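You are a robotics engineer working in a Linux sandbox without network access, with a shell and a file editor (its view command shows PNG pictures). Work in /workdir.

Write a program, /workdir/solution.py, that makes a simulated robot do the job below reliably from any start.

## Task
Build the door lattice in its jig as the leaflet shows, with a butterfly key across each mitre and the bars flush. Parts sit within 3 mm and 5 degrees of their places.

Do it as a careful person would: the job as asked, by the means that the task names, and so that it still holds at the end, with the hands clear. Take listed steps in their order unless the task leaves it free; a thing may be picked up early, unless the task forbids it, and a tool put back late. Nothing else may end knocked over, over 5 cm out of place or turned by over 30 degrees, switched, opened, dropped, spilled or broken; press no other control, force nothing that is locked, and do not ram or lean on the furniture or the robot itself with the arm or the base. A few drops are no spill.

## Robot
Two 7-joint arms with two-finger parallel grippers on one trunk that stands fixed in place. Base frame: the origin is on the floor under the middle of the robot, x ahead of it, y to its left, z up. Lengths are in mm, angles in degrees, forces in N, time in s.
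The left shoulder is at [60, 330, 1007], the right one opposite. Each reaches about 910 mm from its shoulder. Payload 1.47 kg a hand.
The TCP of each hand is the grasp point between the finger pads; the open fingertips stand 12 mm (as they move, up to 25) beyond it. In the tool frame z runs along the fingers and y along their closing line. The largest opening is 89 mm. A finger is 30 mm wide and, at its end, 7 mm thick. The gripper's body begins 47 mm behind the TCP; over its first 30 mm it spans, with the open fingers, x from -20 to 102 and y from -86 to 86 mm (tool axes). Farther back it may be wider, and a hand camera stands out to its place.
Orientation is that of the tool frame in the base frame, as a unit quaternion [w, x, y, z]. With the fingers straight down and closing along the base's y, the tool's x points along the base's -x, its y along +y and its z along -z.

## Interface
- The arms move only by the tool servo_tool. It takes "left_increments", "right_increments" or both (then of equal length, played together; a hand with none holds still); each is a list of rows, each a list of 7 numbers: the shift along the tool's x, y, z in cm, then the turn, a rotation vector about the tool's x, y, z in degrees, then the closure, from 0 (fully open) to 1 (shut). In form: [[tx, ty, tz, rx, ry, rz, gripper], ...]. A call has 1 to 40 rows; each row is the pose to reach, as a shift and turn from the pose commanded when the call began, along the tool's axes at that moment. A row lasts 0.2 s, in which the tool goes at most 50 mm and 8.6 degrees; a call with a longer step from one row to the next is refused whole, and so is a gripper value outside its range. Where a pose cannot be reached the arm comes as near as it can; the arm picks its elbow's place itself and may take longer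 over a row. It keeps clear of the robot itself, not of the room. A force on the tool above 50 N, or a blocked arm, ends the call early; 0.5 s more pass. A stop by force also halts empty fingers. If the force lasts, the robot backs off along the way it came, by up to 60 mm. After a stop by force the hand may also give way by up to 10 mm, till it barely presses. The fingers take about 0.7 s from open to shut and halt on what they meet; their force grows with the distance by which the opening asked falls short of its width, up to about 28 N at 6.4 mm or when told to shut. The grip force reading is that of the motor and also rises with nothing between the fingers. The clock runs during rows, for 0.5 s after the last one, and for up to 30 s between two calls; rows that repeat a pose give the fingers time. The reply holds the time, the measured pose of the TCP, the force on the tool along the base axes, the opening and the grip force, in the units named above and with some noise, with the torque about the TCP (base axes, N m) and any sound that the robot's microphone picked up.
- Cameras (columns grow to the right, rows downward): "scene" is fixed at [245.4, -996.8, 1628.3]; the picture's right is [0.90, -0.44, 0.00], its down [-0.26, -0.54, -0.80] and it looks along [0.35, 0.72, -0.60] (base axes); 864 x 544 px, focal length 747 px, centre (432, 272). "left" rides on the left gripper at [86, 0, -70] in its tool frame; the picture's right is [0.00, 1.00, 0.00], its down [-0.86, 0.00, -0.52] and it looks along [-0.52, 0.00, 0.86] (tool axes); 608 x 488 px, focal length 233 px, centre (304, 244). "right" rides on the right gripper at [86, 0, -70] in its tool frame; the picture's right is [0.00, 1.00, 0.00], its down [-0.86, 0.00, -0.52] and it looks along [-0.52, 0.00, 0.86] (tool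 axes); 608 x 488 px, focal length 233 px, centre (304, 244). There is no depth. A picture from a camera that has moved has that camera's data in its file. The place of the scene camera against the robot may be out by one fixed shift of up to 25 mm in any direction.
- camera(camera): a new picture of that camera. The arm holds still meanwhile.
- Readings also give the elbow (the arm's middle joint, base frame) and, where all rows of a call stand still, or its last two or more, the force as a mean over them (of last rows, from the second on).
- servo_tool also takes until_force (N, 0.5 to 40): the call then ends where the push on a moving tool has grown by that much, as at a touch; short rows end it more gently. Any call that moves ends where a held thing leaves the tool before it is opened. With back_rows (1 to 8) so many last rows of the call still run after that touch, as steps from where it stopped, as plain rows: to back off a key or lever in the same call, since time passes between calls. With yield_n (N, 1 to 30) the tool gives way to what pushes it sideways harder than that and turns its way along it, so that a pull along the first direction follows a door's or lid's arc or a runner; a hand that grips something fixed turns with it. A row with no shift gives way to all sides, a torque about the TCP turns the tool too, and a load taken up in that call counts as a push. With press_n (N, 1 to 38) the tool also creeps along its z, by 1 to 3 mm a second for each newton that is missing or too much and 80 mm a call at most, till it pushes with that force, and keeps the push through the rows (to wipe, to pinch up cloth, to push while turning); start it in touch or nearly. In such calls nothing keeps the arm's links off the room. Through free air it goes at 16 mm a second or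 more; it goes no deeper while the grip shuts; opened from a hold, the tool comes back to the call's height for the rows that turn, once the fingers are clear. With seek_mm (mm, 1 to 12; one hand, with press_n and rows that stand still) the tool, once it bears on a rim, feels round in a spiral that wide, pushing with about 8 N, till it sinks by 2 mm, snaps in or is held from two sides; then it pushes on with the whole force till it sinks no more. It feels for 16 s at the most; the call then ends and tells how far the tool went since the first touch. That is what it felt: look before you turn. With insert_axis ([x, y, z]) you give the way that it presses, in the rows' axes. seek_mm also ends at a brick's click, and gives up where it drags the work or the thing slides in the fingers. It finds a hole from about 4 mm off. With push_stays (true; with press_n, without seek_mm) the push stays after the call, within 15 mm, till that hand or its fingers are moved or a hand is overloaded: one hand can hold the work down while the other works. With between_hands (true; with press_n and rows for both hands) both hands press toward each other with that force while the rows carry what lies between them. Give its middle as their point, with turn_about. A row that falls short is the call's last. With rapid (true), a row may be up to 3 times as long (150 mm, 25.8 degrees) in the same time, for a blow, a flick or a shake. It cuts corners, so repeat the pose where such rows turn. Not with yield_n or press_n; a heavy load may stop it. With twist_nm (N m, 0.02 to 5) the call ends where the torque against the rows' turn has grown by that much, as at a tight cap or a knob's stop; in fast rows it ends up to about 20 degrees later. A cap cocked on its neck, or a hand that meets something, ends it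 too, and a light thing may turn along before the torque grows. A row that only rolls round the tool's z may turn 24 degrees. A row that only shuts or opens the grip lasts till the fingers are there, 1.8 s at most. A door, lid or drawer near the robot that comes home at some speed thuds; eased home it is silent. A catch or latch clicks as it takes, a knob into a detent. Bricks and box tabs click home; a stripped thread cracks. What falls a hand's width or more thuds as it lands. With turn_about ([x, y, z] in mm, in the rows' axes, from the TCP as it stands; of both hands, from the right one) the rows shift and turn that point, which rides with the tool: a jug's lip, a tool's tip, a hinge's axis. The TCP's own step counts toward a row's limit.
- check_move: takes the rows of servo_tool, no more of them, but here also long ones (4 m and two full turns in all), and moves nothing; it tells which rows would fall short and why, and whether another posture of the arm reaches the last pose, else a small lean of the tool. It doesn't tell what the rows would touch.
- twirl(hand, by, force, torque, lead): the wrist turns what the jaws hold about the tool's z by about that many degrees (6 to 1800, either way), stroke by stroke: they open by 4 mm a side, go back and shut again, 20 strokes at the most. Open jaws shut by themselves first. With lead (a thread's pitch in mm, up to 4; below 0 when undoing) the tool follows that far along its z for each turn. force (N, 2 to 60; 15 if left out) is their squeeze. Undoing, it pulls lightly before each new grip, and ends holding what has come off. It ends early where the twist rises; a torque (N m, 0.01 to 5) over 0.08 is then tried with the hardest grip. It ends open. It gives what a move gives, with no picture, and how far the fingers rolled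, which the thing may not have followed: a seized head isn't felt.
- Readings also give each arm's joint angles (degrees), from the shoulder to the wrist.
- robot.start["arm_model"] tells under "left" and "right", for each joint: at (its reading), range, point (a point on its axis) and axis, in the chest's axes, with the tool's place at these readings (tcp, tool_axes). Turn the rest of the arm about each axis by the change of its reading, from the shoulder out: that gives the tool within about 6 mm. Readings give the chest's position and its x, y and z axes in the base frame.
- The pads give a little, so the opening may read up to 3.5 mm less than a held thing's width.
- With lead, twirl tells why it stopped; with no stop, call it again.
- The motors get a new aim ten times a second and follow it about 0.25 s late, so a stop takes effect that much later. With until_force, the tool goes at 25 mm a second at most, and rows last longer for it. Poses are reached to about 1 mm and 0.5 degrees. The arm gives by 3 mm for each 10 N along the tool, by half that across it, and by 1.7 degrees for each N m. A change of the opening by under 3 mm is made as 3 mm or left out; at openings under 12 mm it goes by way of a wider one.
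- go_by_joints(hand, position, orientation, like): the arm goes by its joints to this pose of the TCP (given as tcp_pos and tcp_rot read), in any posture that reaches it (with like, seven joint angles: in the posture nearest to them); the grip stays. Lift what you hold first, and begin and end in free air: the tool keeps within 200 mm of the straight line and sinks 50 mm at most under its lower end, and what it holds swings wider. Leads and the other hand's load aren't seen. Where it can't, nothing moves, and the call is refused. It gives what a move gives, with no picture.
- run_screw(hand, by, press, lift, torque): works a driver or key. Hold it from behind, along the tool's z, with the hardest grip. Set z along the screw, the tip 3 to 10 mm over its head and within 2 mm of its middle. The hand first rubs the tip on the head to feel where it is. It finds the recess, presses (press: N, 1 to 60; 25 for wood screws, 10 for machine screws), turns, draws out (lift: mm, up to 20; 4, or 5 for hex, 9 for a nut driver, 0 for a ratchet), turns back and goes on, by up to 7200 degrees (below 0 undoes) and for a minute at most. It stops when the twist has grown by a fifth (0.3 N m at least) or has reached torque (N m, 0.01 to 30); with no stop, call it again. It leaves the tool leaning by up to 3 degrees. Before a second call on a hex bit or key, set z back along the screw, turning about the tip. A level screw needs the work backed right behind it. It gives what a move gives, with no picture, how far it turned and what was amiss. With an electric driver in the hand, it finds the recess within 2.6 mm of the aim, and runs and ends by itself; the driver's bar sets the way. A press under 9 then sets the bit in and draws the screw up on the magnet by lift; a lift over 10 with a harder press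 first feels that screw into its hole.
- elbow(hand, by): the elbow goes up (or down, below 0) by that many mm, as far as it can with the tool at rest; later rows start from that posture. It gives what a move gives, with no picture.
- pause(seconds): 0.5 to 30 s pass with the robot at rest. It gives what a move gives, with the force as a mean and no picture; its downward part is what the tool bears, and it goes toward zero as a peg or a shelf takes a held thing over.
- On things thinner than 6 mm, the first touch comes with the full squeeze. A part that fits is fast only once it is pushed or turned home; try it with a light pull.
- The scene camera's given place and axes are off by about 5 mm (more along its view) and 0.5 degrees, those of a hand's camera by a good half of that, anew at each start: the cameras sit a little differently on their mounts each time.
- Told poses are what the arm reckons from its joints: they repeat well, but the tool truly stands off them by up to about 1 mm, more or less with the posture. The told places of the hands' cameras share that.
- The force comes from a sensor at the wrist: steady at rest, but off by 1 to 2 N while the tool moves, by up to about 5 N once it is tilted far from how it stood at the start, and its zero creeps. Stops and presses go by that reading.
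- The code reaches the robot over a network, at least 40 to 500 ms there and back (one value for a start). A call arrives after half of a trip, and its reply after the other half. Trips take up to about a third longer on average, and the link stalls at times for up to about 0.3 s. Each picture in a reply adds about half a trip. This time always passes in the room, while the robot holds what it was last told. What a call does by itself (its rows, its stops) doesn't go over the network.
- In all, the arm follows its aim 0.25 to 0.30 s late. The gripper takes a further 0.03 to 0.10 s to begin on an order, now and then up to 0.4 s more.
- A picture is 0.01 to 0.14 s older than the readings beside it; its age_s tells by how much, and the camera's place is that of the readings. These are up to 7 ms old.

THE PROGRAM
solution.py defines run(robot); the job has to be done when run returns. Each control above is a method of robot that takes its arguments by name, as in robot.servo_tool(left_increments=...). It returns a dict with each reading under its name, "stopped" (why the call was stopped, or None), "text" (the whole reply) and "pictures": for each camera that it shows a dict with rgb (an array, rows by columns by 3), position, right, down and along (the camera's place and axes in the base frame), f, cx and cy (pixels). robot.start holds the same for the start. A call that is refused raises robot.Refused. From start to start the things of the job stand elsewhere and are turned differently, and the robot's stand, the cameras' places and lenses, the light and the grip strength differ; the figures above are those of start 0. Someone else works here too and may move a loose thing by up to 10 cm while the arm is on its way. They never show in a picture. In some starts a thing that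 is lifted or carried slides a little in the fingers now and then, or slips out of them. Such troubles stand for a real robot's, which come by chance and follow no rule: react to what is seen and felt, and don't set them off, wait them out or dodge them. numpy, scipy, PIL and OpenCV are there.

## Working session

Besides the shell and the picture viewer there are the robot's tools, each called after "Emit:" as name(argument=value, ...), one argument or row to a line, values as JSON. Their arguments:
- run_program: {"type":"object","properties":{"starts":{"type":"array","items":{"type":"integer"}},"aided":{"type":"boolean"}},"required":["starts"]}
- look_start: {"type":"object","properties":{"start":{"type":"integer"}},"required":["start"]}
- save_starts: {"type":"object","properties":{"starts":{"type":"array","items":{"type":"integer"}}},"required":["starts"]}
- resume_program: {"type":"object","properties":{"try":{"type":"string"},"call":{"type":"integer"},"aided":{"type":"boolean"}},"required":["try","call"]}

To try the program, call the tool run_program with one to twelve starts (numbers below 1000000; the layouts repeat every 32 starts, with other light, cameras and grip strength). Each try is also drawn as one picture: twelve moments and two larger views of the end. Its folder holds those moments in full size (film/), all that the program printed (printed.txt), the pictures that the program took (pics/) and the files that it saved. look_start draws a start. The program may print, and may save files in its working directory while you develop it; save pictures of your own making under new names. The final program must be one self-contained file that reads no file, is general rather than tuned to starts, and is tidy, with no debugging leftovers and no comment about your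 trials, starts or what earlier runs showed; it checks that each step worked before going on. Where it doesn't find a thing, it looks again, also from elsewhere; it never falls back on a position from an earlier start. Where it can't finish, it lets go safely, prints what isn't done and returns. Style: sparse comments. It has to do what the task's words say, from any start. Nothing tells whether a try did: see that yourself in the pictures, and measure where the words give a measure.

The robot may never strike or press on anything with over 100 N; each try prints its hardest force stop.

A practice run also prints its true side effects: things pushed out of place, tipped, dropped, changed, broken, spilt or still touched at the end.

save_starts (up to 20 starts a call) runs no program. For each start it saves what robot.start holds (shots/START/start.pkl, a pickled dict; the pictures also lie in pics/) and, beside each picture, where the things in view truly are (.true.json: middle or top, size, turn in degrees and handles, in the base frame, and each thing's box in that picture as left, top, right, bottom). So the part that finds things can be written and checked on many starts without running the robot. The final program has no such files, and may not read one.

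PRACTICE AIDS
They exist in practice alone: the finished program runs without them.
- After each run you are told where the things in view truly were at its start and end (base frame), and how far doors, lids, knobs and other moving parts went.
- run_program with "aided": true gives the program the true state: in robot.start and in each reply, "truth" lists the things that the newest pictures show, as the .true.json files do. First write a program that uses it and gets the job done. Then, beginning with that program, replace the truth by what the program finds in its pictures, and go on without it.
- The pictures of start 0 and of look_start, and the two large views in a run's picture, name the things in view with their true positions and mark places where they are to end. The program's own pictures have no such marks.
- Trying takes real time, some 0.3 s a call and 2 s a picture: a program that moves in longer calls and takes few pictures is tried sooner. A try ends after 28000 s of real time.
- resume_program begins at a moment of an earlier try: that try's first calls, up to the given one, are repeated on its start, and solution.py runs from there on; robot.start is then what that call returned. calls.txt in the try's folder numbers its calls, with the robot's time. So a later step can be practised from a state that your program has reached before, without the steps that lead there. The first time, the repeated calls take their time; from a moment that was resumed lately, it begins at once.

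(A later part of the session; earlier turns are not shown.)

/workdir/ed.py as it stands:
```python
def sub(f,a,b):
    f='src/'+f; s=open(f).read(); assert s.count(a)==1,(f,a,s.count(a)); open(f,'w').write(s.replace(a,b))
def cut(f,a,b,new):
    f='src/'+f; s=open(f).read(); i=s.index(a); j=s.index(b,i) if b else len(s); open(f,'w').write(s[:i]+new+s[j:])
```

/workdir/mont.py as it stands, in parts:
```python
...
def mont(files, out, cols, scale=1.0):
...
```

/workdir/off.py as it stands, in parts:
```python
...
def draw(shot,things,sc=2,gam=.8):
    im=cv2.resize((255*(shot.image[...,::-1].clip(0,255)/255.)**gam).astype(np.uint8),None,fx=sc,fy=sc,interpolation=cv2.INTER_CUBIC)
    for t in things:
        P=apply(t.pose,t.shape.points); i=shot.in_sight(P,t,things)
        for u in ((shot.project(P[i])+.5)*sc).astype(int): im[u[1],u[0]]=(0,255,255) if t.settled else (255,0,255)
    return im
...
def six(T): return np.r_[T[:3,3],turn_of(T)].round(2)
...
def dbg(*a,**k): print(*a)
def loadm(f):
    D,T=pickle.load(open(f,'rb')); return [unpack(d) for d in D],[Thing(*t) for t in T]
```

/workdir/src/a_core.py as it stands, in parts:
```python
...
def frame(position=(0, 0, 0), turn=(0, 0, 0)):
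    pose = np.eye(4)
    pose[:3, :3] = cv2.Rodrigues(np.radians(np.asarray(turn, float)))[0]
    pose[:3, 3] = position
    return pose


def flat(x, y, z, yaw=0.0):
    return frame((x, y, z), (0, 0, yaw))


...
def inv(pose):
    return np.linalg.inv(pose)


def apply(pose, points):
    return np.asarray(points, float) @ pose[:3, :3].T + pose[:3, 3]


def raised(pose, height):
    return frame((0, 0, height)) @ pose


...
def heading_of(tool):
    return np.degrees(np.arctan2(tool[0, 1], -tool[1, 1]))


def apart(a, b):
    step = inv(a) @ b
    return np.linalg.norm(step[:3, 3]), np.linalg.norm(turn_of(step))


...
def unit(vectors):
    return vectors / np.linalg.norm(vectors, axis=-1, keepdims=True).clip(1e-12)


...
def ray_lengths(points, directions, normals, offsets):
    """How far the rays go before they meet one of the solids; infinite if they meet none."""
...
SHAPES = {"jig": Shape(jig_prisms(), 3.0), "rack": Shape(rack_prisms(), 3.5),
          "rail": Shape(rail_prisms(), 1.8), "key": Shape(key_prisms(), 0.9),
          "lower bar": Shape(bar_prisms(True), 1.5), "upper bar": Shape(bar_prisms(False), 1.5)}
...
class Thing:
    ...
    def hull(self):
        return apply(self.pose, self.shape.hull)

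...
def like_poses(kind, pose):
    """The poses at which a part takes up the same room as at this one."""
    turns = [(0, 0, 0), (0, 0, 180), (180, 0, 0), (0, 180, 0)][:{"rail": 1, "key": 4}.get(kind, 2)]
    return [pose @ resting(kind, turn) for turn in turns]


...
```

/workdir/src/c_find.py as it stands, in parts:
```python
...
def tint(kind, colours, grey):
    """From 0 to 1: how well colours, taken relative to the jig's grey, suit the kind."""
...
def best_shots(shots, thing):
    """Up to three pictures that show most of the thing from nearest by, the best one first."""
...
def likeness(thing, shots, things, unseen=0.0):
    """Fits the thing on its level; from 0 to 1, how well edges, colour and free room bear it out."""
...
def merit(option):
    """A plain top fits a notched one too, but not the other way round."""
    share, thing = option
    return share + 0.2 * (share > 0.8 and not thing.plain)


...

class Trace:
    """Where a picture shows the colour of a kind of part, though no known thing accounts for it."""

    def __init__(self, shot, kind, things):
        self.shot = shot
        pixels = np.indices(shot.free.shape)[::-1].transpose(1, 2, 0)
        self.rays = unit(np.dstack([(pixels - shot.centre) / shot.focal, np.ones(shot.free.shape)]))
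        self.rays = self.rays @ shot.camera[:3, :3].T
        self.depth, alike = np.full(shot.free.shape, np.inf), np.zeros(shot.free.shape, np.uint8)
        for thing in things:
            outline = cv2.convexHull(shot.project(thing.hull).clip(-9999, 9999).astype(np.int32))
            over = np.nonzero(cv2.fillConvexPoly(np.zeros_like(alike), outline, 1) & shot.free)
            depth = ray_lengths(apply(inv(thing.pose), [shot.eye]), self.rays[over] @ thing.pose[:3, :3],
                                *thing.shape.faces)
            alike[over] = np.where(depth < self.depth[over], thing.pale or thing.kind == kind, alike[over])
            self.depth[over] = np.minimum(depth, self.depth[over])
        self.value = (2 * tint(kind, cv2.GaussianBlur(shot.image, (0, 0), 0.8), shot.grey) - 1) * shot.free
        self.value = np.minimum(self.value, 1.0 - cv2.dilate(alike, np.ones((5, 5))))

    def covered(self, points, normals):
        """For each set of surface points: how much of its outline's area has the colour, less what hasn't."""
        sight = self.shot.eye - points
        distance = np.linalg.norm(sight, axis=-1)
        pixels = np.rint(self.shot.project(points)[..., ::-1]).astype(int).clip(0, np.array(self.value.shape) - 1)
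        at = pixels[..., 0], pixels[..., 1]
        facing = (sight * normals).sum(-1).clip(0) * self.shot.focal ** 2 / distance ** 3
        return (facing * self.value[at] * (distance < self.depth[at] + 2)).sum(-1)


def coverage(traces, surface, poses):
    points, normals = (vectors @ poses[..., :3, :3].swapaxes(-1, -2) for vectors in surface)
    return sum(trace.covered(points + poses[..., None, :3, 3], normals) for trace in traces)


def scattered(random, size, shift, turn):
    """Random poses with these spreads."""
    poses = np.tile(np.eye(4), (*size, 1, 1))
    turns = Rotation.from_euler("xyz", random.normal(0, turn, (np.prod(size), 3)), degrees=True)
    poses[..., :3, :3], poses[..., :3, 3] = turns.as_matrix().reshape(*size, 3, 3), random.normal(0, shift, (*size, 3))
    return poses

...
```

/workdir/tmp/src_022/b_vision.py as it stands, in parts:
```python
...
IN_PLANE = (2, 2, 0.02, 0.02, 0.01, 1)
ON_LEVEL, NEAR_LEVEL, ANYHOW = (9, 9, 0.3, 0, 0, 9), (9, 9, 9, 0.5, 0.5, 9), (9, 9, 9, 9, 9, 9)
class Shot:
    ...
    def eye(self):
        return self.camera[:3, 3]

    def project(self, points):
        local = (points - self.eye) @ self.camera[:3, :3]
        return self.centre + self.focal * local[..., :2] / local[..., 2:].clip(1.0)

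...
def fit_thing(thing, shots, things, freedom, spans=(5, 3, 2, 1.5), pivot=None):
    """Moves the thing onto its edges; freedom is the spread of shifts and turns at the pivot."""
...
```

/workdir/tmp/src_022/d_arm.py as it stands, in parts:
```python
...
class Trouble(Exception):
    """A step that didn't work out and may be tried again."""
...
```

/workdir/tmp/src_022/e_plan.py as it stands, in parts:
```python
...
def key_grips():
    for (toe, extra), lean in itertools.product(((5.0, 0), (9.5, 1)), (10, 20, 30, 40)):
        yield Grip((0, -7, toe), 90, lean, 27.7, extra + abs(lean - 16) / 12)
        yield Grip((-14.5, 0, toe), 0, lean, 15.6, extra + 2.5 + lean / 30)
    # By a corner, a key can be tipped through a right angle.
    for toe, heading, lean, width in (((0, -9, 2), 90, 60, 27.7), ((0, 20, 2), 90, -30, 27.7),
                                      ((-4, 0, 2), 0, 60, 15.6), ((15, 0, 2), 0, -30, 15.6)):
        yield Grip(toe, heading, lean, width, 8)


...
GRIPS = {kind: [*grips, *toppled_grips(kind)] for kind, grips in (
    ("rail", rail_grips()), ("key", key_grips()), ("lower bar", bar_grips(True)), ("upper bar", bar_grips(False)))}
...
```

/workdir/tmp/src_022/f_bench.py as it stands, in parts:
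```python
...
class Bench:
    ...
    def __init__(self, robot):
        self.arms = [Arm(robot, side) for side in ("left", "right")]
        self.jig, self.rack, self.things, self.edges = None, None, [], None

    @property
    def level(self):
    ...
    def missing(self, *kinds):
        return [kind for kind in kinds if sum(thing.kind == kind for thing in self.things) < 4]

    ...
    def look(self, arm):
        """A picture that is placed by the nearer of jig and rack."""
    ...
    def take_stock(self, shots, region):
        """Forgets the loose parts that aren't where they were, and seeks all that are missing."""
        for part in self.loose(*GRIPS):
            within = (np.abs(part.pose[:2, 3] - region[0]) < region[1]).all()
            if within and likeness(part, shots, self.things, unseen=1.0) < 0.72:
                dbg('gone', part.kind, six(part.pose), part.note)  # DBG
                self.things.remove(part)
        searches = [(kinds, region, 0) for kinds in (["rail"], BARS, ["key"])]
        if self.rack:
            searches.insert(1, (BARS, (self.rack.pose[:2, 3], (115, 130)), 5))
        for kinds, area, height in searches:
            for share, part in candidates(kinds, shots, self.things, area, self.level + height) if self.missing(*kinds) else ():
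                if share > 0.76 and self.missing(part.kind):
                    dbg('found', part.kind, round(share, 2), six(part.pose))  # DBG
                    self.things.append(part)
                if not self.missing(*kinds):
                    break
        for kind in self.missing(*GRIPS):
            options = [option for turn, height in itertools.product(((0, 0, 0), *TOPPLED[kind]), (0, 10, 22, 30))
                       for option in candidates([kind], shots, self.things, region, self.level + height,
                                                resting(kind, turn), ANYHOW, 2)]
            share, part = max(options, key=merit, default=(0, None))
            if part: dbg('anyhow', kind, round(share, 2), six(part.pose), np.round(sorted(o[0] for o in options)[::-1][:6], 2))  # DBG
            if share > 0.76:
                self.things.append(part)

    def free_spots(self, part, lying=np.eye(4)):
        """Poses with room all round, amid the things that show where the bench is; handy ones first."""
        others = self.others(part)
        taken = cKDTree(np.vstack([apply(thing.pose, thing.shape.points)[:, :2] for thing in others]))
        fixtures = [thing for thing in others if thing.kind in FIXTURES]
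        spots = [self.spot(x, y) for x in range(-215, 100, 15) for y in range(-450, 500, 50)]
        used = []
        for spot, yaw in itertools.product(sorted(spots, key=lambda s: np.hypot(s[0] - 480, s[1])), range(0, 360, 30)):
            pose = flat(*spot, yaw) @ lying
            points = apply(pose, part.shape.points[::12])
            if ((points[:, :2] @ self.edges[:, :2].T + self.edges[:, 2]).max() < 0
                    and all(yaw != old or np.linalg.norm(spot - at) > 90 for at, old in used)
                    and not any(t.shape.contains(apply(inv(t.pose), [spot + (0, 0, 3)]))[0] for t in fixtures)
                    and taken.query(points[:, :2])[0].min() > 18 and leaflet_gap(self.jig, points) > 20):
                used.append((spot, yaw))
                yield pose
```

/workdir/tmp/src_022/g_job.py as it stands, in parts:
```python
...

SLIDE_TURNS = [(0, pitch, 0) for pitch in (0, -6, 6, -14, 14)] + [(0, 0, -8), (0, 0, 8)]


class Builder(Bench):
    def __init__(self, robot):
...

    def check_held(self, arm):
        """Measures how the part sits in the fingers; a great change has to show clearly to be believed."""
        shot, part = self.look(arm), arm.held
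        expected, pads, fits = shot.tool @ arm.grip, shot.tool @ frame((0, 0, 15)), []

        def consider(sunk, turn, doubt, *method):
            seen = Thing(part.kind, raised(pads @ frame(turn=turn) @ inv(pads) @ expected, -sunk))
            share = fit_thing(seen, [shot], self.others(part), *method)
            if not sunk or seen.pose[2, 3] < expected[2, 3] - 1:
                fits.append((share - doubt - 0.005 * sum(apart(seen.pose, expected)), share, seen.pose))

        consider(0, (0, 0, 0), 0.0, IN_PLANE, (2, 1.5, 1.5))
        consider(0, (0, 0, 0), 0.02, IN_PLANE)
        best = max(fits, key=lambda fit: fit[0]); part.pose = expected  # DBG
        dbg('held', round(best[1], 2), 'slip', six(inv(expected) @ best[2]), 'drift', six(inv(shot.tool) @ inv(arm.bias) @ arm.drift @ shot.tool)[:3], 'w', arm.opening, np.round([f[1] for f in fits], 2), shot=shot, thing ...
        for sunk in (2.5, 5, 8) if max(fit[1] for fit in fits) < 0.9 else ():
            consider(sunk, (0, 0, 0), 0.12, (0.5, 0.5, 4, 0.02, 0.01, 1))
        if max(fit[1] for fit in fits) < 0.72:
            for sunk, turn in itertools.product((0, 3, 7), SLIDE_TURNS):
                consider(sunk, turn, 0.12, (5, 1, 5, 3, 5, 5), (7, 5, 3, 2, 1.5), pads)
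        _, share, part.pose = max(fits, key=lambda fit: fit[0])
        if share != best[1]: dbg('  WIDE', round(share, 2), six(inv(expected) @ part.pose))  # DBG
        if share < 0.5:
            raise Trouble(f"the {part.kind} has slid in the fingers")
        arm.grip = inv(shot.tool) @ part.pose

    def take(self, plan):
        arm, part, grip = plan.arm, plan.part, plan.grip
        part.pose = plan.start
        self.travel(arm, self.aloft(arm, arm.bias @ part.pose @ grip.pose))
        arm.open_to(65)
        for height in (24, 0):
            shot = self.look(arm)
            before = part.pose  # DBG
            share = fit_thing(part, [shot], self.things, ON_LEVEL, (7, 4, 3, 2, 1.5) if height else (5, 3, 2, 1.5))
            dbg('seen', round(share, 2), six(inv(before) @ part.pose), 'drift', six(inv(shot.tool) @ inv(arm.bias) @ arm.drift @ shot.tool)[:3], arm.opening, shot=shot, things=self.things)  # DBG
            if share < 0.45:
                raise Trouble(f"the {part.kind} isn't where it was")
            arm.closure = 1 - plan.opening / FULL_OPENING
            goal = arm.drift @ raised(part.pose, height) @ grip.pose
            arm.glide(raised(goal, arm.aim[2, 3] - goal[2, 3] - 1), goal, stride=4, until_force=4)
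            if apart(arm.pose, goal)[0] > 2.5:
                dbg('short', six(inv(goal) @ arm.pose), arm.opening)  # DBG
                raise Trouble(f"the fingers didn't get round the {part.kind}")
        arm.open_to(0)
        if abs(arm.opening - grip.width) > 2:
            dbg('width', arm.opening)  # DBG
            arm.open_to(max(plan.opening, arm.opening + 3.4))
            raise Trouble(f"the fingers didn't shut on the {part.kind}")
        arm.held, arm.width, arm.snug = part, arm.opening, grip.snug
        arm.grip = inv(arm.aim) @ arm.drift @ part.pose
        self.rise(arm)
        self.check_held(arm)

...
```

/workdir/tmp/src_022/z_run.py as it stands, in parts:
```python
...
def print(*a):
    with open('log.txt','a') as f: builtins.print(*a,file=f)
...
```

```bash
cd /workdir && python - <<'E'
from ed import *
cut('c_find.py','class Trace:',None,'''class Trace:
    """Where a picture shows the colour of a kind of part, though no known thing accounts for it."""

    def __init__(self, shot, kind, things, level):
        self.shot, size = shot, shot.free.shape
        pixels = np.indices(size)[::-1].transpose(1, 2, 0)
        rays = unit(np.dstack([(pixels - shot.centre) / shot.focal, np.ones(size)])) @ shot.camera[:3, :3].T
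        self.depth, alike = (shot.eye[2] - level) / (-rays[..., 2]).clip(1e-3), np.zeros(size, np.uint8)
        for thing in things:
            outline = cv2.convexHull(shot.project(thing.hull).clip(-9999, 9999).astype(np.int32))
            over = np.nonzero(cv2.fillConvexPoly(np.zeros_like(alike), outline, 1) & shot.free)
            depth = ray_lengths(apply(inv(thing.pose), [shot.eye]), rays[over] @ thing.pose[:3, :3],
                                *thing.shape.faces)
            alike[over] = np.where(depth < self.depth[over], thing.pale or thing.kind == kind, alike[over])
            self.depth[over] = np.minimum(depth, self.depth[over])
        self.value = (2 * tint(kind, cv2.GaussianBlur(shot.image, (0, 0), 0.8), shot.grey) - 1) * shot.free
        self.value = np.minimum(self.value, 1.0 - cv2.dilate(alike, np.ones((5, 5))))

    def at(self, points):
        """From -1 to 1: how much the picture speaks for the part's being at each point."""
        row, column = np.moveaxis(np.rint(self.shot.project(points)[..., ::-1]).astype(int)
                                  .clip(0, np.array(self.value.shape) - 1), -1, 0)
        hidden = np.linalg.norm(self.shot.eye - points, axis=-1) > self.depth[row, column] + 2
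        return np.where(hidden, -0.25, self.value[row, column])


def coverage(traces, surface, poses):
    """For each pose, the pixels within the part's outline that have its colour, less those that haven't."""
    points, normals = (vectors @ poses[..., :3, :3].swapaxes(-1, -2) for vectors in surface)
    points, total = points + poses[..., None, :3, 3], 0.0
    for trace in traces:
        sight = trace.shot.eye - points
        areas = (sight * normals).sum(-1).clip(0) * trace.shot.focal ** 2 / np.linalg.norm(sight, axis=-1) ** 3
        total += (areas * trace.at(points)).sum(-1)
    return total


def scattered(random, size, shift, turn):
    """Random poses with these spreads."""
    poses = np.tile(np.eye(4), (*size, 1, 1))
    turns = Rotation.from_euler("xyz", random.normal(0, turn, (np.prod(size), 3)), degrees=True)
    poses[..., :3, :3] = turns.as_matrix().reshape(*size, 3, 3)
    poses[..., :3, 3] = random.normal(0, shift, (*size, 3))
    return poses


def covering_poses(kind, traces, seeds, random):
    """Unlike poses near the seeds at which the part fills a patch of its colour, the best one first."""
    shape = SHAPES[kind]
    centre, half = shape.hull.mean(0), (shape.high - shape.low) / 2
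    points, normals = shape.surface(240)
    swell = 1 + 4 / half
    surface, halo = (points - centre, normals), ((points - centre) * swell, normals * swell.prod() / swell)

    def fill(poses):
        return coverage(traces, surface, poses) - 0.3 * coverage(traces, halo, poses)

    poses = scattered(random, (4000,), 2, (360, 360 if kind == "key" else 7, 360))
    poses[:, :3, 3] += random.choice(seeds, len(poses))
    poses = poses[np.argsort(-fill(poses))[:64]]
    for count, spread in enumerate(np.geomspace(5, 0.6, 36)):
        steps = scattered(random, (len(poses), 16), spread * np.sqrt(half / 9),
                          np.degrees(1.5 * spread / np.sqrt(half @ half - half ** 2)))
        steps[:, 0] = np.eye(4)
        options = poses[:, None] @ steps
        scores = fill(options)
        poses = options[np.arange(len(poses)), scores.argmax(1)][np.argsort(-scores.max(1))[:64 - count]]
    found = []
    for pose in poses @ frame(-centre):
        if all(max(apart(pose, twin)) > 20 for other in found for twin in like_poses(kind, other)):
            found.append(pose)
    return found[:8]


def find_stray(kind, shots, things, region, level, random):
    """A part that lies anyhow, also on other things; None if there is none."""
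    traces = [Trace(shot, kind, things, level) for shot in shots]
    centre, half = np.array([*region[0], level + 30]), np.array([*region[1], 30])
    seeds = random.uniform(centre - half, centre + half, (int(half.prod() / 10), 3))
    seeds = seeds[sum(trace.at(seeds) for trace in traces) > 1.2]
    options, surface = [], SHAPES[kind].surface(3000)
    for pose in covering_poses(kind, traces, seeds, random) if len(seeds) else ():
        part = Thing(kind, pose)
        fit_thing(part, best_shots(shots, part), things, ANYHOW, (4, 3, 2, 1.5))
        share = likeness(part, shots, things)
        dbg('   stray', round(share, 2), round(coverage(traces, surface, part.pose)), part.hull.mean(0).round(), part.pose[2, :3])  # DBG
        if share > 0.72:
            options.append((merit((share, part)) * coverage(traces, surface, part.pose), part))
    return max(options, key=lambda option: option[0], default=(0, None))[1]


def fit_held(part, shot, things):
    """Moves a held part to where it now sits; a great change has to show clearly to be believed."""
    expected, fits, others = part.pose, [], [thing for thing in things if thing is not part]
    pads = flat(*apply(shot.tool, (0, 0, 15)), heading_of(shot.tool))

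    def consider(sunk, turn, doubt, *method):
        seen = Thing(part.kind, raised(pads @ frame(turn=turn) @ inv(pads) @ expected, -sunk))
        share = fit_thing(seen, [shot], others, *method)
        shift, angle = np.linalg.norm((seen.hull - part.hull).mean(0)), apart(seen.pose, expected)[1]
        if not sunk or seen.hull[:, 2].mean() < part.hull[:, 2].mean() - 1:
            fits.append((share - doubt - 0.01 * shift - 0.004 * angle, share, seen.pose))

    consider(0, (0, 0, 0), 0.0, IN_PLANE, (2, 1.5, 1.5))
    consider(0, (0, 0, 0), 0.02, IN_PLANE)
    for sunk in (2.5, 5, 8) if max(fit[1] for fit in fits) < 0.9 else ():
        consider(sunk, (0, 0, 0), 0.12, (0.5, 0.5, 4, 0.02, 0.01, 1))
    if part.kind == "key":
        pads[:3, 3] = part.hull.mean(0)
        for sunk, roll in itertools.product((0, 4), range(-40, 41, 10)):
            consider(sunk, (0, roll, 0), 0.2 + 0.02 * sunk, (2, 1, 4, 3, 8, 3), (7, 5, 3, 2, 1.5), pads)
    elif max(fit[1] for fit in fits) < 0.72:
        for sunk, pitch in itertools.product((0, 3, 7), (0, -6, 6, -14, 14, -24, 24)):
            consider(sunk, (0, pitch, 0), 0.12, (5, 1, 5, 3, 5, 5), (7, 5, 3, 2, 1.5), pads)
    scores, shares, poses = (np.array(column) for column in zip(*fits))
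    if part.kind == "key":
        # Its few edges fit at several rolls; its outline tells them apart.
        trace = Trace(shot, "key", [thing for thing in others if thing.pale], 0.0)
        covered = coverage([trace], part.shape.surface(3000), poses)
        scores += covered * max(covered.max(), 0) / 4e5
    part.pose = poses[scores.argmax()]
    part.note = scores.argmax(), shares[:2].max()  # DBG
    return shares[scores.argmax()]
''')
cut('f_bench.py','''        for kind in self.missing(*GRIPS):
            options =''','    def free_spots','''        for kind in self.missing(*GRIPS):
            part = find_stray(kind, shots, self.things, region, self.level, self.random)
            if part:
                dbg('anyhow', kind, six(part.pose))  # DBG
                self.things.append(part)

''')
sub('f_bench.py','''        self.jig, self.rack, self.things, self.edges = None, None, [], None
''','''        self.jig, self.rack, self.things, self.edges = None, None, [], None
        self.random = np.random.default_rng(0)
''')
cut('g_job.py','    def check_held','    def take(','''    def check_held(self, arm):
        """Measures how the part sits in the fingers."""
        shot, part = self.look(arm), arm.held
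        expected = part.pose = shot.tool @ arm.grip
        dbg('shot', shot=shot, things=self.things)  # DBG
        share = fit_held(part, shot, self.things)
        dbg('held', round(part.note[1], 2), 'slip', six(inv(expected) @ part.pose), 'w', arm.opening)  # DBG
        if part.note[0] > 1: dbg('  WIDE', round(share, 2), six(inv(expected) @ part.pose))  # DBG
        if share > 0.5:
            arm.grip = inv(shot.tool) @ part.pose
        if share <= 0.5 or apart(part.pose, expected)[1] > 12:
            raise Trouble(f"the {part.kind} has slid in the fingers")

''')
sub('g_job.py','''SLIDE_TURNS = [(0, pitch, 0) for pitch in (0, -6, 6, -14, 14)] + [(0, 0, -8), (0, 0, 8)]


''','')
sub('e_plan.py','extra + 2.5 + lean / 30','extra + 4 + lean / 30')
E
cat > t9.py <<'E'
from off import *
import off
if not os.environ.get('V'): off.dbg=lambda *a,**k:None
ims=[]
for a in sys.argv[1:]:
    r,n,c,kind=a.split(':'); kind={'k':'key','r':'rail','l':'lower bar','u':'upper bar'}[kind]
    S,T=loadm(f'runs/{r}_start{n}/m{int(c):04d}.pkl')
    t0=time.time()
    for p in [t for t in T if not t.settled and t.kind==kind]:
        if likeness(p,S,T,1.0)<.72 or abs(p.pose[2,2])<.995: T.remove(p)
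    t=find_stray(kind,S,T,(T[0].pose[:2,3],(260,560)),T[0].pose[2,3],np.random.default_rng(int(os.environ.get('S',0))))
    print(a,sum(t.kind==kind for t in T),t and (t.hull.mean(0).round(),t.pose[2,:3],t.note),round(time.time()-t0,1))
    if t is None: ims.append(cv2.resize(draw(S[len(S)//2],T,1),(470,470))); continue
    for s in best_shots(S,t)[:1]:
        u=s.project(t.hull); c0=u.mean(0); h=max(np.ptp(u,axis=0).max()*.6,50); sc=470/(2*h)
        im=draw(s,T+[t],sc); x,y=((c0-h)*sc).astype(int).clip(0); im=im[y:y+470,x:x+470]; ims.append(cv2.copyMakeBorder(im,0,470-im.shape[0],0,470-im.shape[1],0))
mont(ims,'tmp/a.png',4)
E
export OMP_NUM_THREADS=1; ls runs/022_start4/m* | tail -12 | xargs -n1 basename | tr '\n' ' '; python t9.py 022:4:279:k 022:8:271:k 020:1:503:k 020:1:262:r 020:1:359:r 020:0:496:l 022:4:374:k 020:6:424:l 020:2:174:r 020:14:178:r 020:22:405:r 020:4:175:r 020:24:149:r 020:24:164:r 020:24:334:r 020:8:341:r
```

```text
m0138.pkl m0160.pkl m0181.pkl m0204.pkl m0232.pkl m0262.pkl m0279.pkl m0311.pkl m0374.pkl m0390.pkl m0405.pkl m0420.pkl 022:4:279:k 3 (array([610., 137., 776.]), array([-0.28, -0.71,  0.65]), array([1., 1., 1.])) 4.8
022:8:271:k 3 (array([561., 139., 775.]), array([-0.02, -0.85,  0.52]), array([1., 1., 1.])) 4.9
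020:1:503:k 3 (array([778., 137., 773.]), array([ 0.01, -0.72,  0.7 ]), array([1., 1., 1.])) 4.7
020:1:262:r 3 (array([716., -15., 775.]), array([ 0.1 ,  0.07, -0.99]), array([0.21, 0.94, 0.94])) 5.6
020:1:359:r 2 (array([644., 275., 750.]), array([0., 0., 1.]), array([1., 1., 1.])) 3.9
020:0:496:l 3 (array([742.,  46., 766.]), array([ 0.11, -0.99, -0.07]), array([1., 1., 1.])) 5.1
022:4:374:k 3 None 4.8
020:6:424:l 3 (array([ 776., -132.,  767.]), array([-0.14,  0.99, -0.  ]), array([0.98, 1.  , 1.  ])) 5.1
020:2:174:r 2 (array([618.,  62., 762.]), array([ 0.,  0., -1.]), array([1., 1., 1.])) 4.9
020:14:178:r 3 (array([ 739., -132.,  771.]), array([-0.02, -0.99,  0.16]), array([0.97, 0.91, 0.94])) 5.5
020:22:405:r 3 None 5.4
020:4:175:r 3 (array([774.,  35., 770.]), array([-0.1 , -0.01,  0.99]), array([0.01, 1.  , 0.99])) 6.4
020:24:149:r 3 (array([614., 102., 774.]), array([ 0.05, -0.58, -0.81]), array([0.98, 0.99, 1.  ])) 6.1
020:24:164:r 3 (array([614., 102., 774.]), array([ 0.06, -0.59, -0.81]), array([0.98, 0.93, 0.98])) 6.6
020:24:334:r 3 (array([618.,  99., 774.]), array([ 0.06, -0.59, -0.81]), array([0.62, 0.99, 1.  ])) 6.7
020:8:341:r 2 None 5.8
```

View /workdir/tmp/a.png

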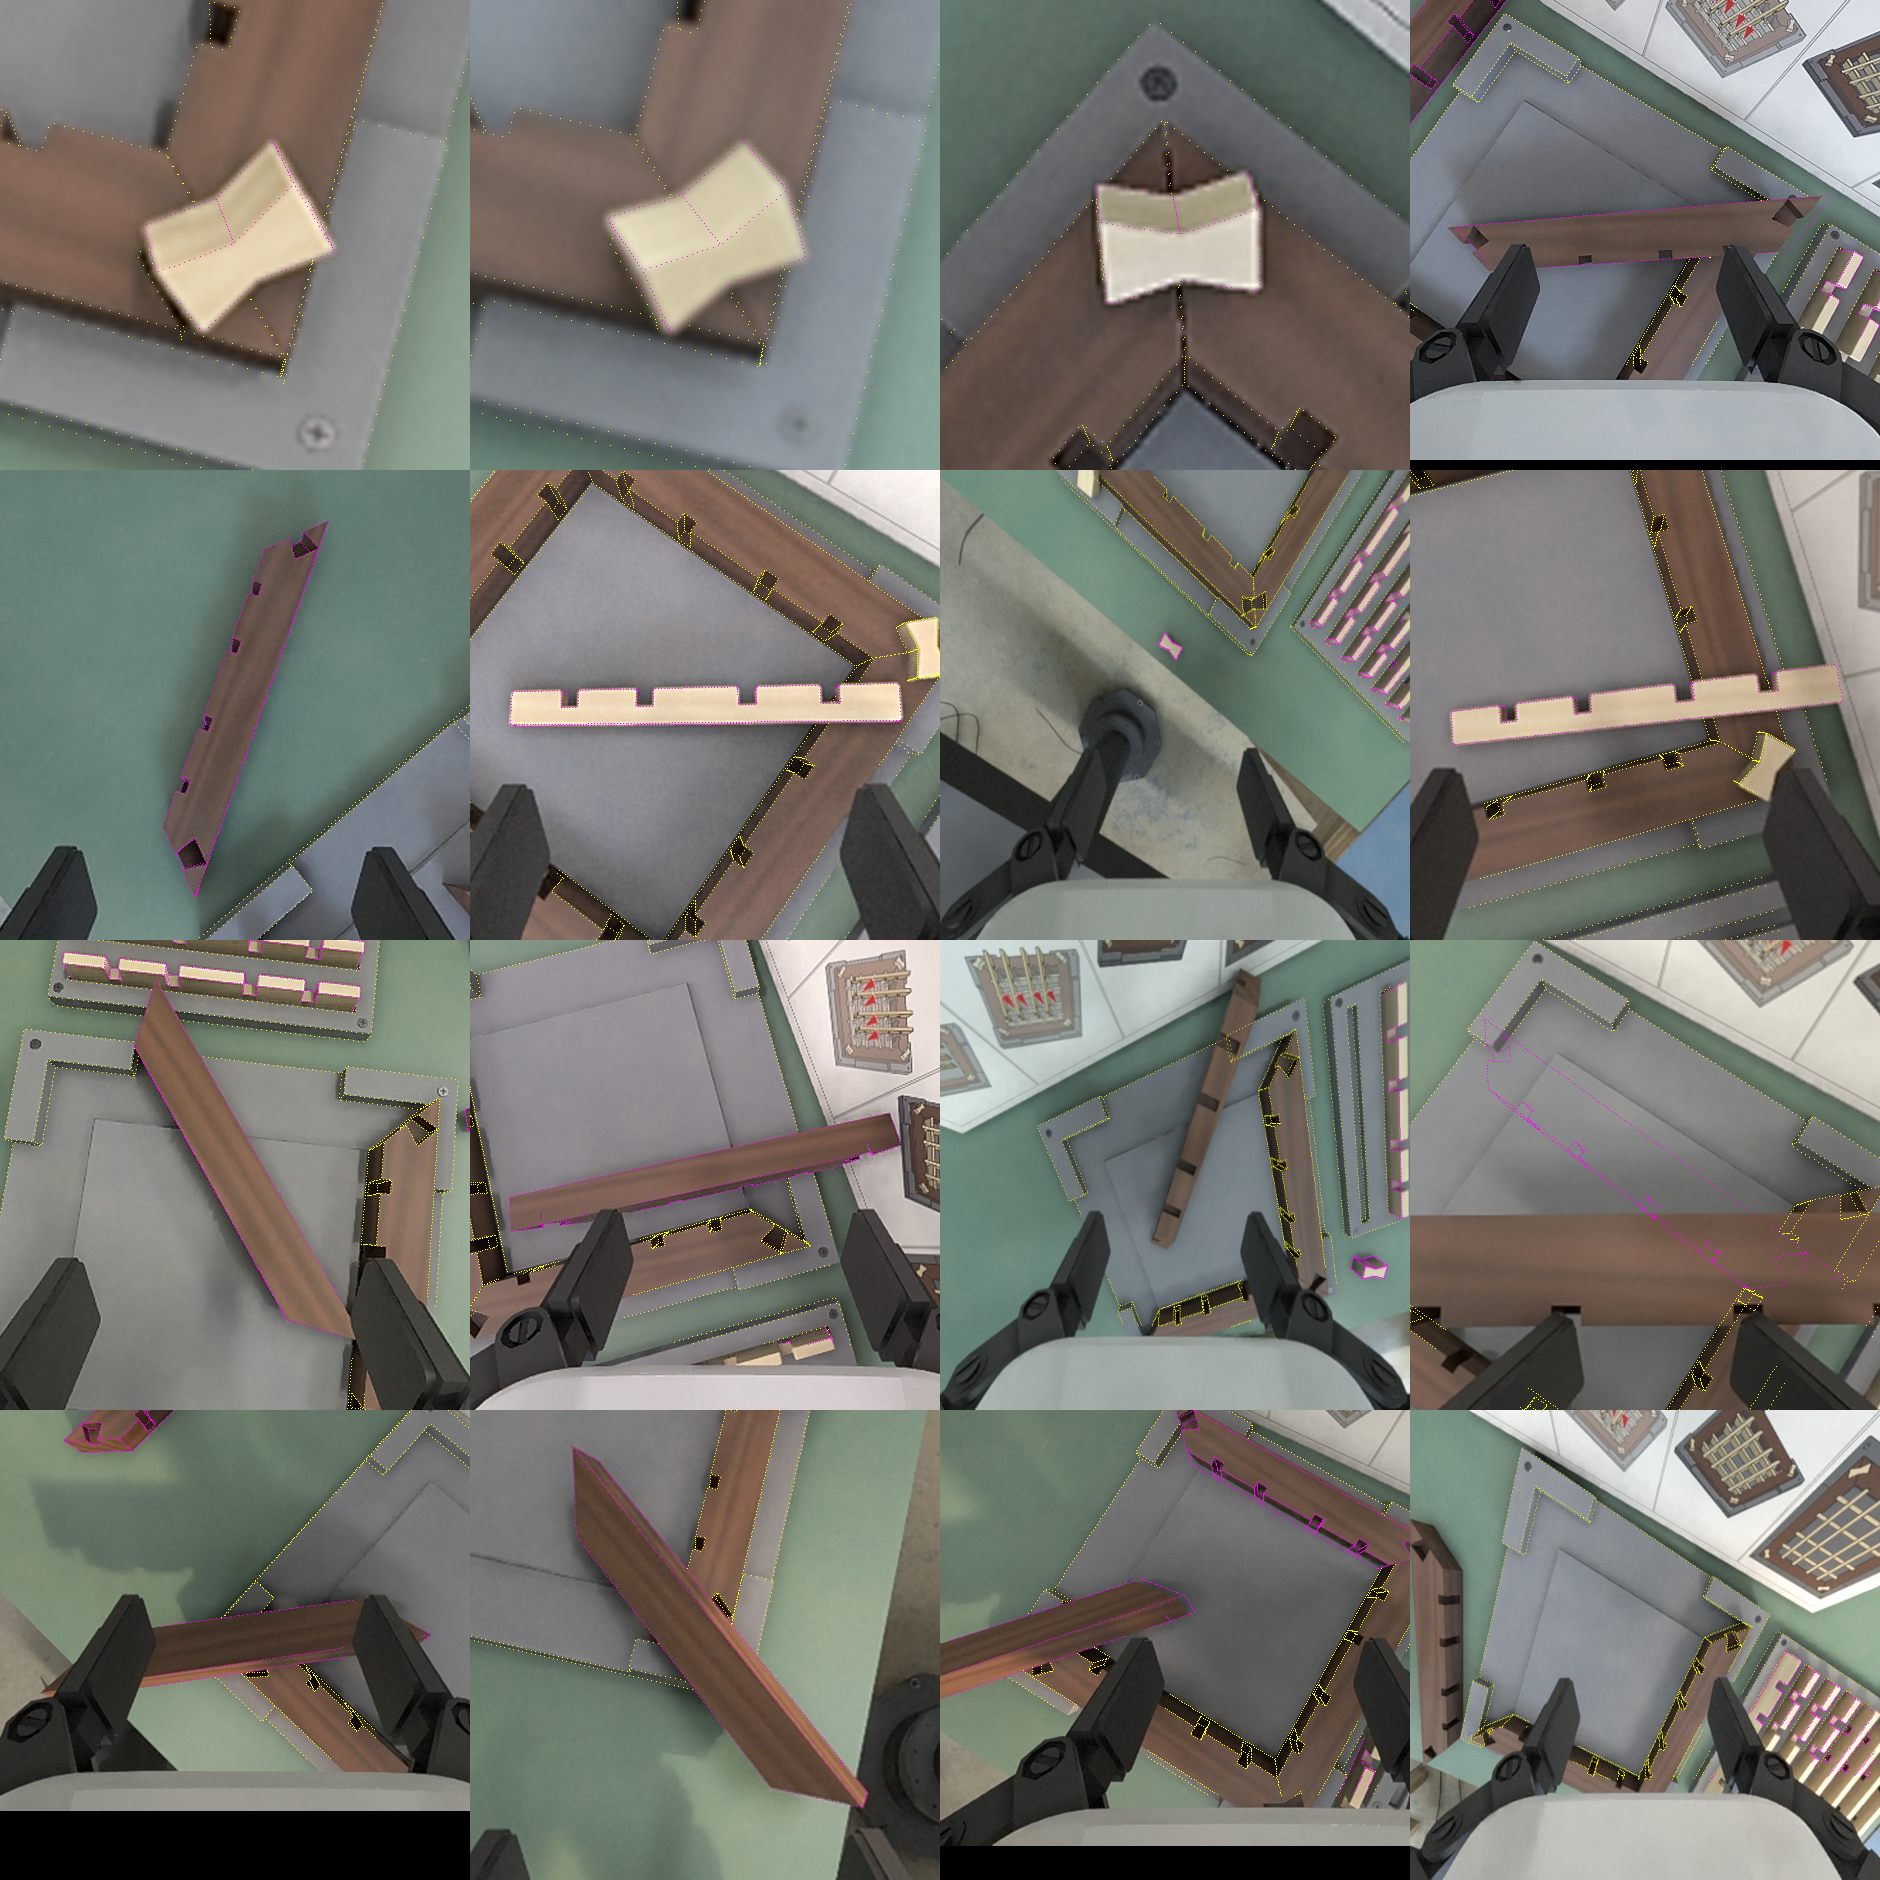

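```bash
cd /workdir && python - <<'E'
from ed import *
cut('c_find.py','''    poses = scattered(random, (4000,)''','''    found = []
    for pose in poses @''','''    def climb(poses, spreads):
        for spread in spreads:
            steps = scattered(random, (len(poses), 16), spread * np.sqrt(half / 9),
                              np.degrees(1.5 * spread / np.sqrt(half @ half - half ** 2)))
            steps[:, 0] = np.eye(4)
            options = poses[:, None] @ steps
            scores = fill(options)
            poses = options[np.arange(len(poses)), scores.argmax(1)][np.argsort(-scores.max(1))[:-1]]
        return poses

    poses = scattered(random, (4000,), 2, (360, 360 if kind == "key" else 7, 360))
    poses[:, :3, 3] += random.choice(seeds, len(poses))
    poses = climb(poses[np.argsort(-fill(poses))[:50]], np.geomspace(6, 1.2, 25))
    turns = np.array([frame(turn=(roll, 0, 0)) for roll in range(0, 360, 45)])
    poses = climb((poses[:6, None] @ turns).reshape(-1, 4, 4), np.geomspace(3, 0.5, 25))
    poses = (poses[:, None] @ np.array([np.eye(4), frame(turn=(0, 180, 0))])).reshape(-1, 4, 4)
''')
sub('c_find.py','return found[:8]','return found[:10]')
E
export OMP_NUM_THREADS=1; V=1 python t9.py 020:1:262:r 020:22:405:r 020:8:341:r;  for S in 1 2; do S=$S python t9.py 022:4:279:k 022:8:271:k 020:1:503:k 020:1:262:r 020:1:359:r 020:0:496:l 022:4:390:k 020:6:424:l 020:2:174:r 020:14:178:r 020:22:405:r 020:24:149:r > tmp/s$S.txt & done; wait; cat tmp/s1.txt tmp/s2.txt | sed 's/array//g'
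```

```text
   stray 0.44 14084 [715.  -9. 779.] [-0.1  -0.2   0.98]
   stray 0.39 12930 [716. -10. 779.] [ 0.1  -0.21 -0.97]
   stray 0.88 15333 [710.  -8. 776.] [-0.14  0.13  0.98]
   stray 0.54 13765 [711. -12. 775.] [ 0.16  0.35 -0.92]
   stray 0.29 14806 [713.  -9. 776.] [-0.1   0.9   0.43]
   stray 0.35 15643 [714. -10. 776.] [ 0.1   0.9  -0.43]
   stray 0.18 13742 [700.   7. 772.] [-0.1  -0.07 -0.99]
   stray 0.31 13217 [706.  -2. 772.] [ 0.1  -0.07  0.99]
020:1:262:r 3 (array([710.,  -8., 776.]), array([-0.14,  0.13,  0.98]), array([0.93, 0.81, 0.64])) 7.6
   stray 0.55 17694 [767.  47. 771.] [-0.03 -1.    0.03]
   stray 0.58 17867 [767.  47. 771.] [ 0.03 -1.   -0.03]
   stray 0.96 20470 [752.  61. 770.] [-0.03  1.   -0.03]
   stray 0.81 20348 [752.  61. 770.] [0.03 1.   0.03]
   stray 0.32 11999 [751.  63. 768.] [0.   0.25 0.97]
   stray 0.33 13167 [755.  59. 767.] [ 0.02  0.18 -0.98]
   stray 0.51 16561 [743.  69. 770.] [ 0.03 -1.   -0.03]
   stray 0.58 16933 [743.  69. 770.] [-0.03 -1.    0.03]
020:22:405:r 3 (array([752.,  61., 770.]), array([-0.03,  1.  , -0.03]), array([0.88, 0.96, 0.98])) 5.9
   stray 0.38 1200 [621. 199. 776.] [ 0.27 -0.44  0.85]
   stray 0.3 1128 [621. 200. 775.] [-0.27 -0.42 -0.87]
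   stray 0.41 664 [619. 179. 791.] [ 0.25 -0.38  0.89]
   stray 0.3 536 [622. 179. 791.] [-0.26 -0.39 -0.88]
   stray 0.43 1020 [611. 190. 784.] [ 0.09 -0.88  0.46]
   stray 0.38 902 [612. 185. 788.] [-0.07 -0.89 -0.44]
   stray 0.64 731 [623. 203. 767.] [ 0.05 -0.67 -0.74]
   stray 0.52 575 [631. 203. 769.] [-0.01 -0.7   0.71]
   stray 0.41 1067 [614. 204. 766.] [-0.2   0.74 -0.65]
   stray 0.32 947 [614. 202. 767.] [0.19 0.7  0.69]
020:8:341:r 2 None 4.7
022:4:279:k 3 (([610., 137., 776.]), ([-0.28, -0.71,  0.65]), ([1., 1., 1.])) 6.9
022:8:271:k 3 (([561., 139., 775.]), ([-0.01, -0.85,  0.52]), ([1., 1., 1.])) 7.1
020:1:503:k 3 (([778., 137., 773.]), ([ 0.01, -0.72,  0.7 ]), ([1., 1., 1.])) 7.2
020:1:262:r 3 (([712., -10., 774.]), ([-0.1 ,  0.07,  0.99]), ([0.99, 0.99, 0.99])) 7.9
020:1:359:r 2 (([644., 275., 750.]), ([0., 0., 1.]), ([1., 1., 1.])) 5.0
020:0:496:l 3 (([742.,  46., 766.]), ([ 0.11, -0.99, -0.  ]), ([0.99, 1.  , 1.  ])) 7.6
022:4:390:k 3 (([592., 133., 771.]), ([-0.64, -0.76,  0.03]), ([1., 1., 1.])) 7.3
020:6:424:l 3 (([ 776., -132.,  767.]), ([ 0.14, -0.99, -0.01]), ([0.95, 1.  , 1.  ])) 8.3
020:2:174:r 2 (([618.,  62., 762.]), ([ 0.,  0., -1.]), ([1., 1., 1.])) 6.9
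020:14:178:r 3 (([ 739., -132.,  771.]), ([-0.02, -0.99,  0.16]), ([0.97, 0.91, 0.94])) 6.3
020:22:405:r 3 (([752.,  61., 770.]), ([-0.03,  1.  , -0.03]), ([0.88, 0.96, 0.98])) 7.6
020:24:149:r 3 None 7.2
022:4:279:k 3 (([610., 137., 776.]), ([-0.28, -0.71,  0.65]), ([1., 1., 1.])) 6.7
022:8:271:k 3 (([561., 139., 775.]), ([-0.01, -0.85,  0.52]), ([1., 1., 1.])) 7.2
020:1:503:k 3 (([778., 137., 773.]), ([ 0.01, -0.72,  0.7 ]), ([1., 1., 1.])) 7.5
020:1:262:r 3 (([712., -10., 774.]), ([-0.1 ,  0.07,  0.99]), ([0.99, 0.99, 0.99])) 7.5
020:1:359:r 2 (([644., 275., 750.]), ([0., 0., 1.]), ([1., 1., 1.])) 5.3
020:0:496:l 3 (([742.,  46., 766.]), ([-0.11,  0.99, -0.07]), ([1., 1., 1.])) 7.4
022:4:390:k 3 (([592., 133., 771.]), ([ 0.64, -0.76, -0.03]), ([1., 1., 1.])) 7.3
020:6:424:l 3 (([ 776., -132.,  767.]), ([-0.14,  0.99, -0.  ]), ([0.98, 1.  , 1.  ])) 7.8
020:2:174:r 2 (([618.,  62., 762.]), ([ 0.,  0., -1.]), ([1., 1., 1.])) 7.6
020:14:178:r 3 (([ 739., -132.,  771.]), ([-0.02, -0.99,  0.16]), ([0.97, 0.91, 0.94])) 6.8
020:22:405:r 3 (([752.,  61., 770.]), ([-0.03,  1.  , -0.03]), ([0.88, 0.96, 0.98])) 8.1
020:24:149:r 3 None 7.2
```

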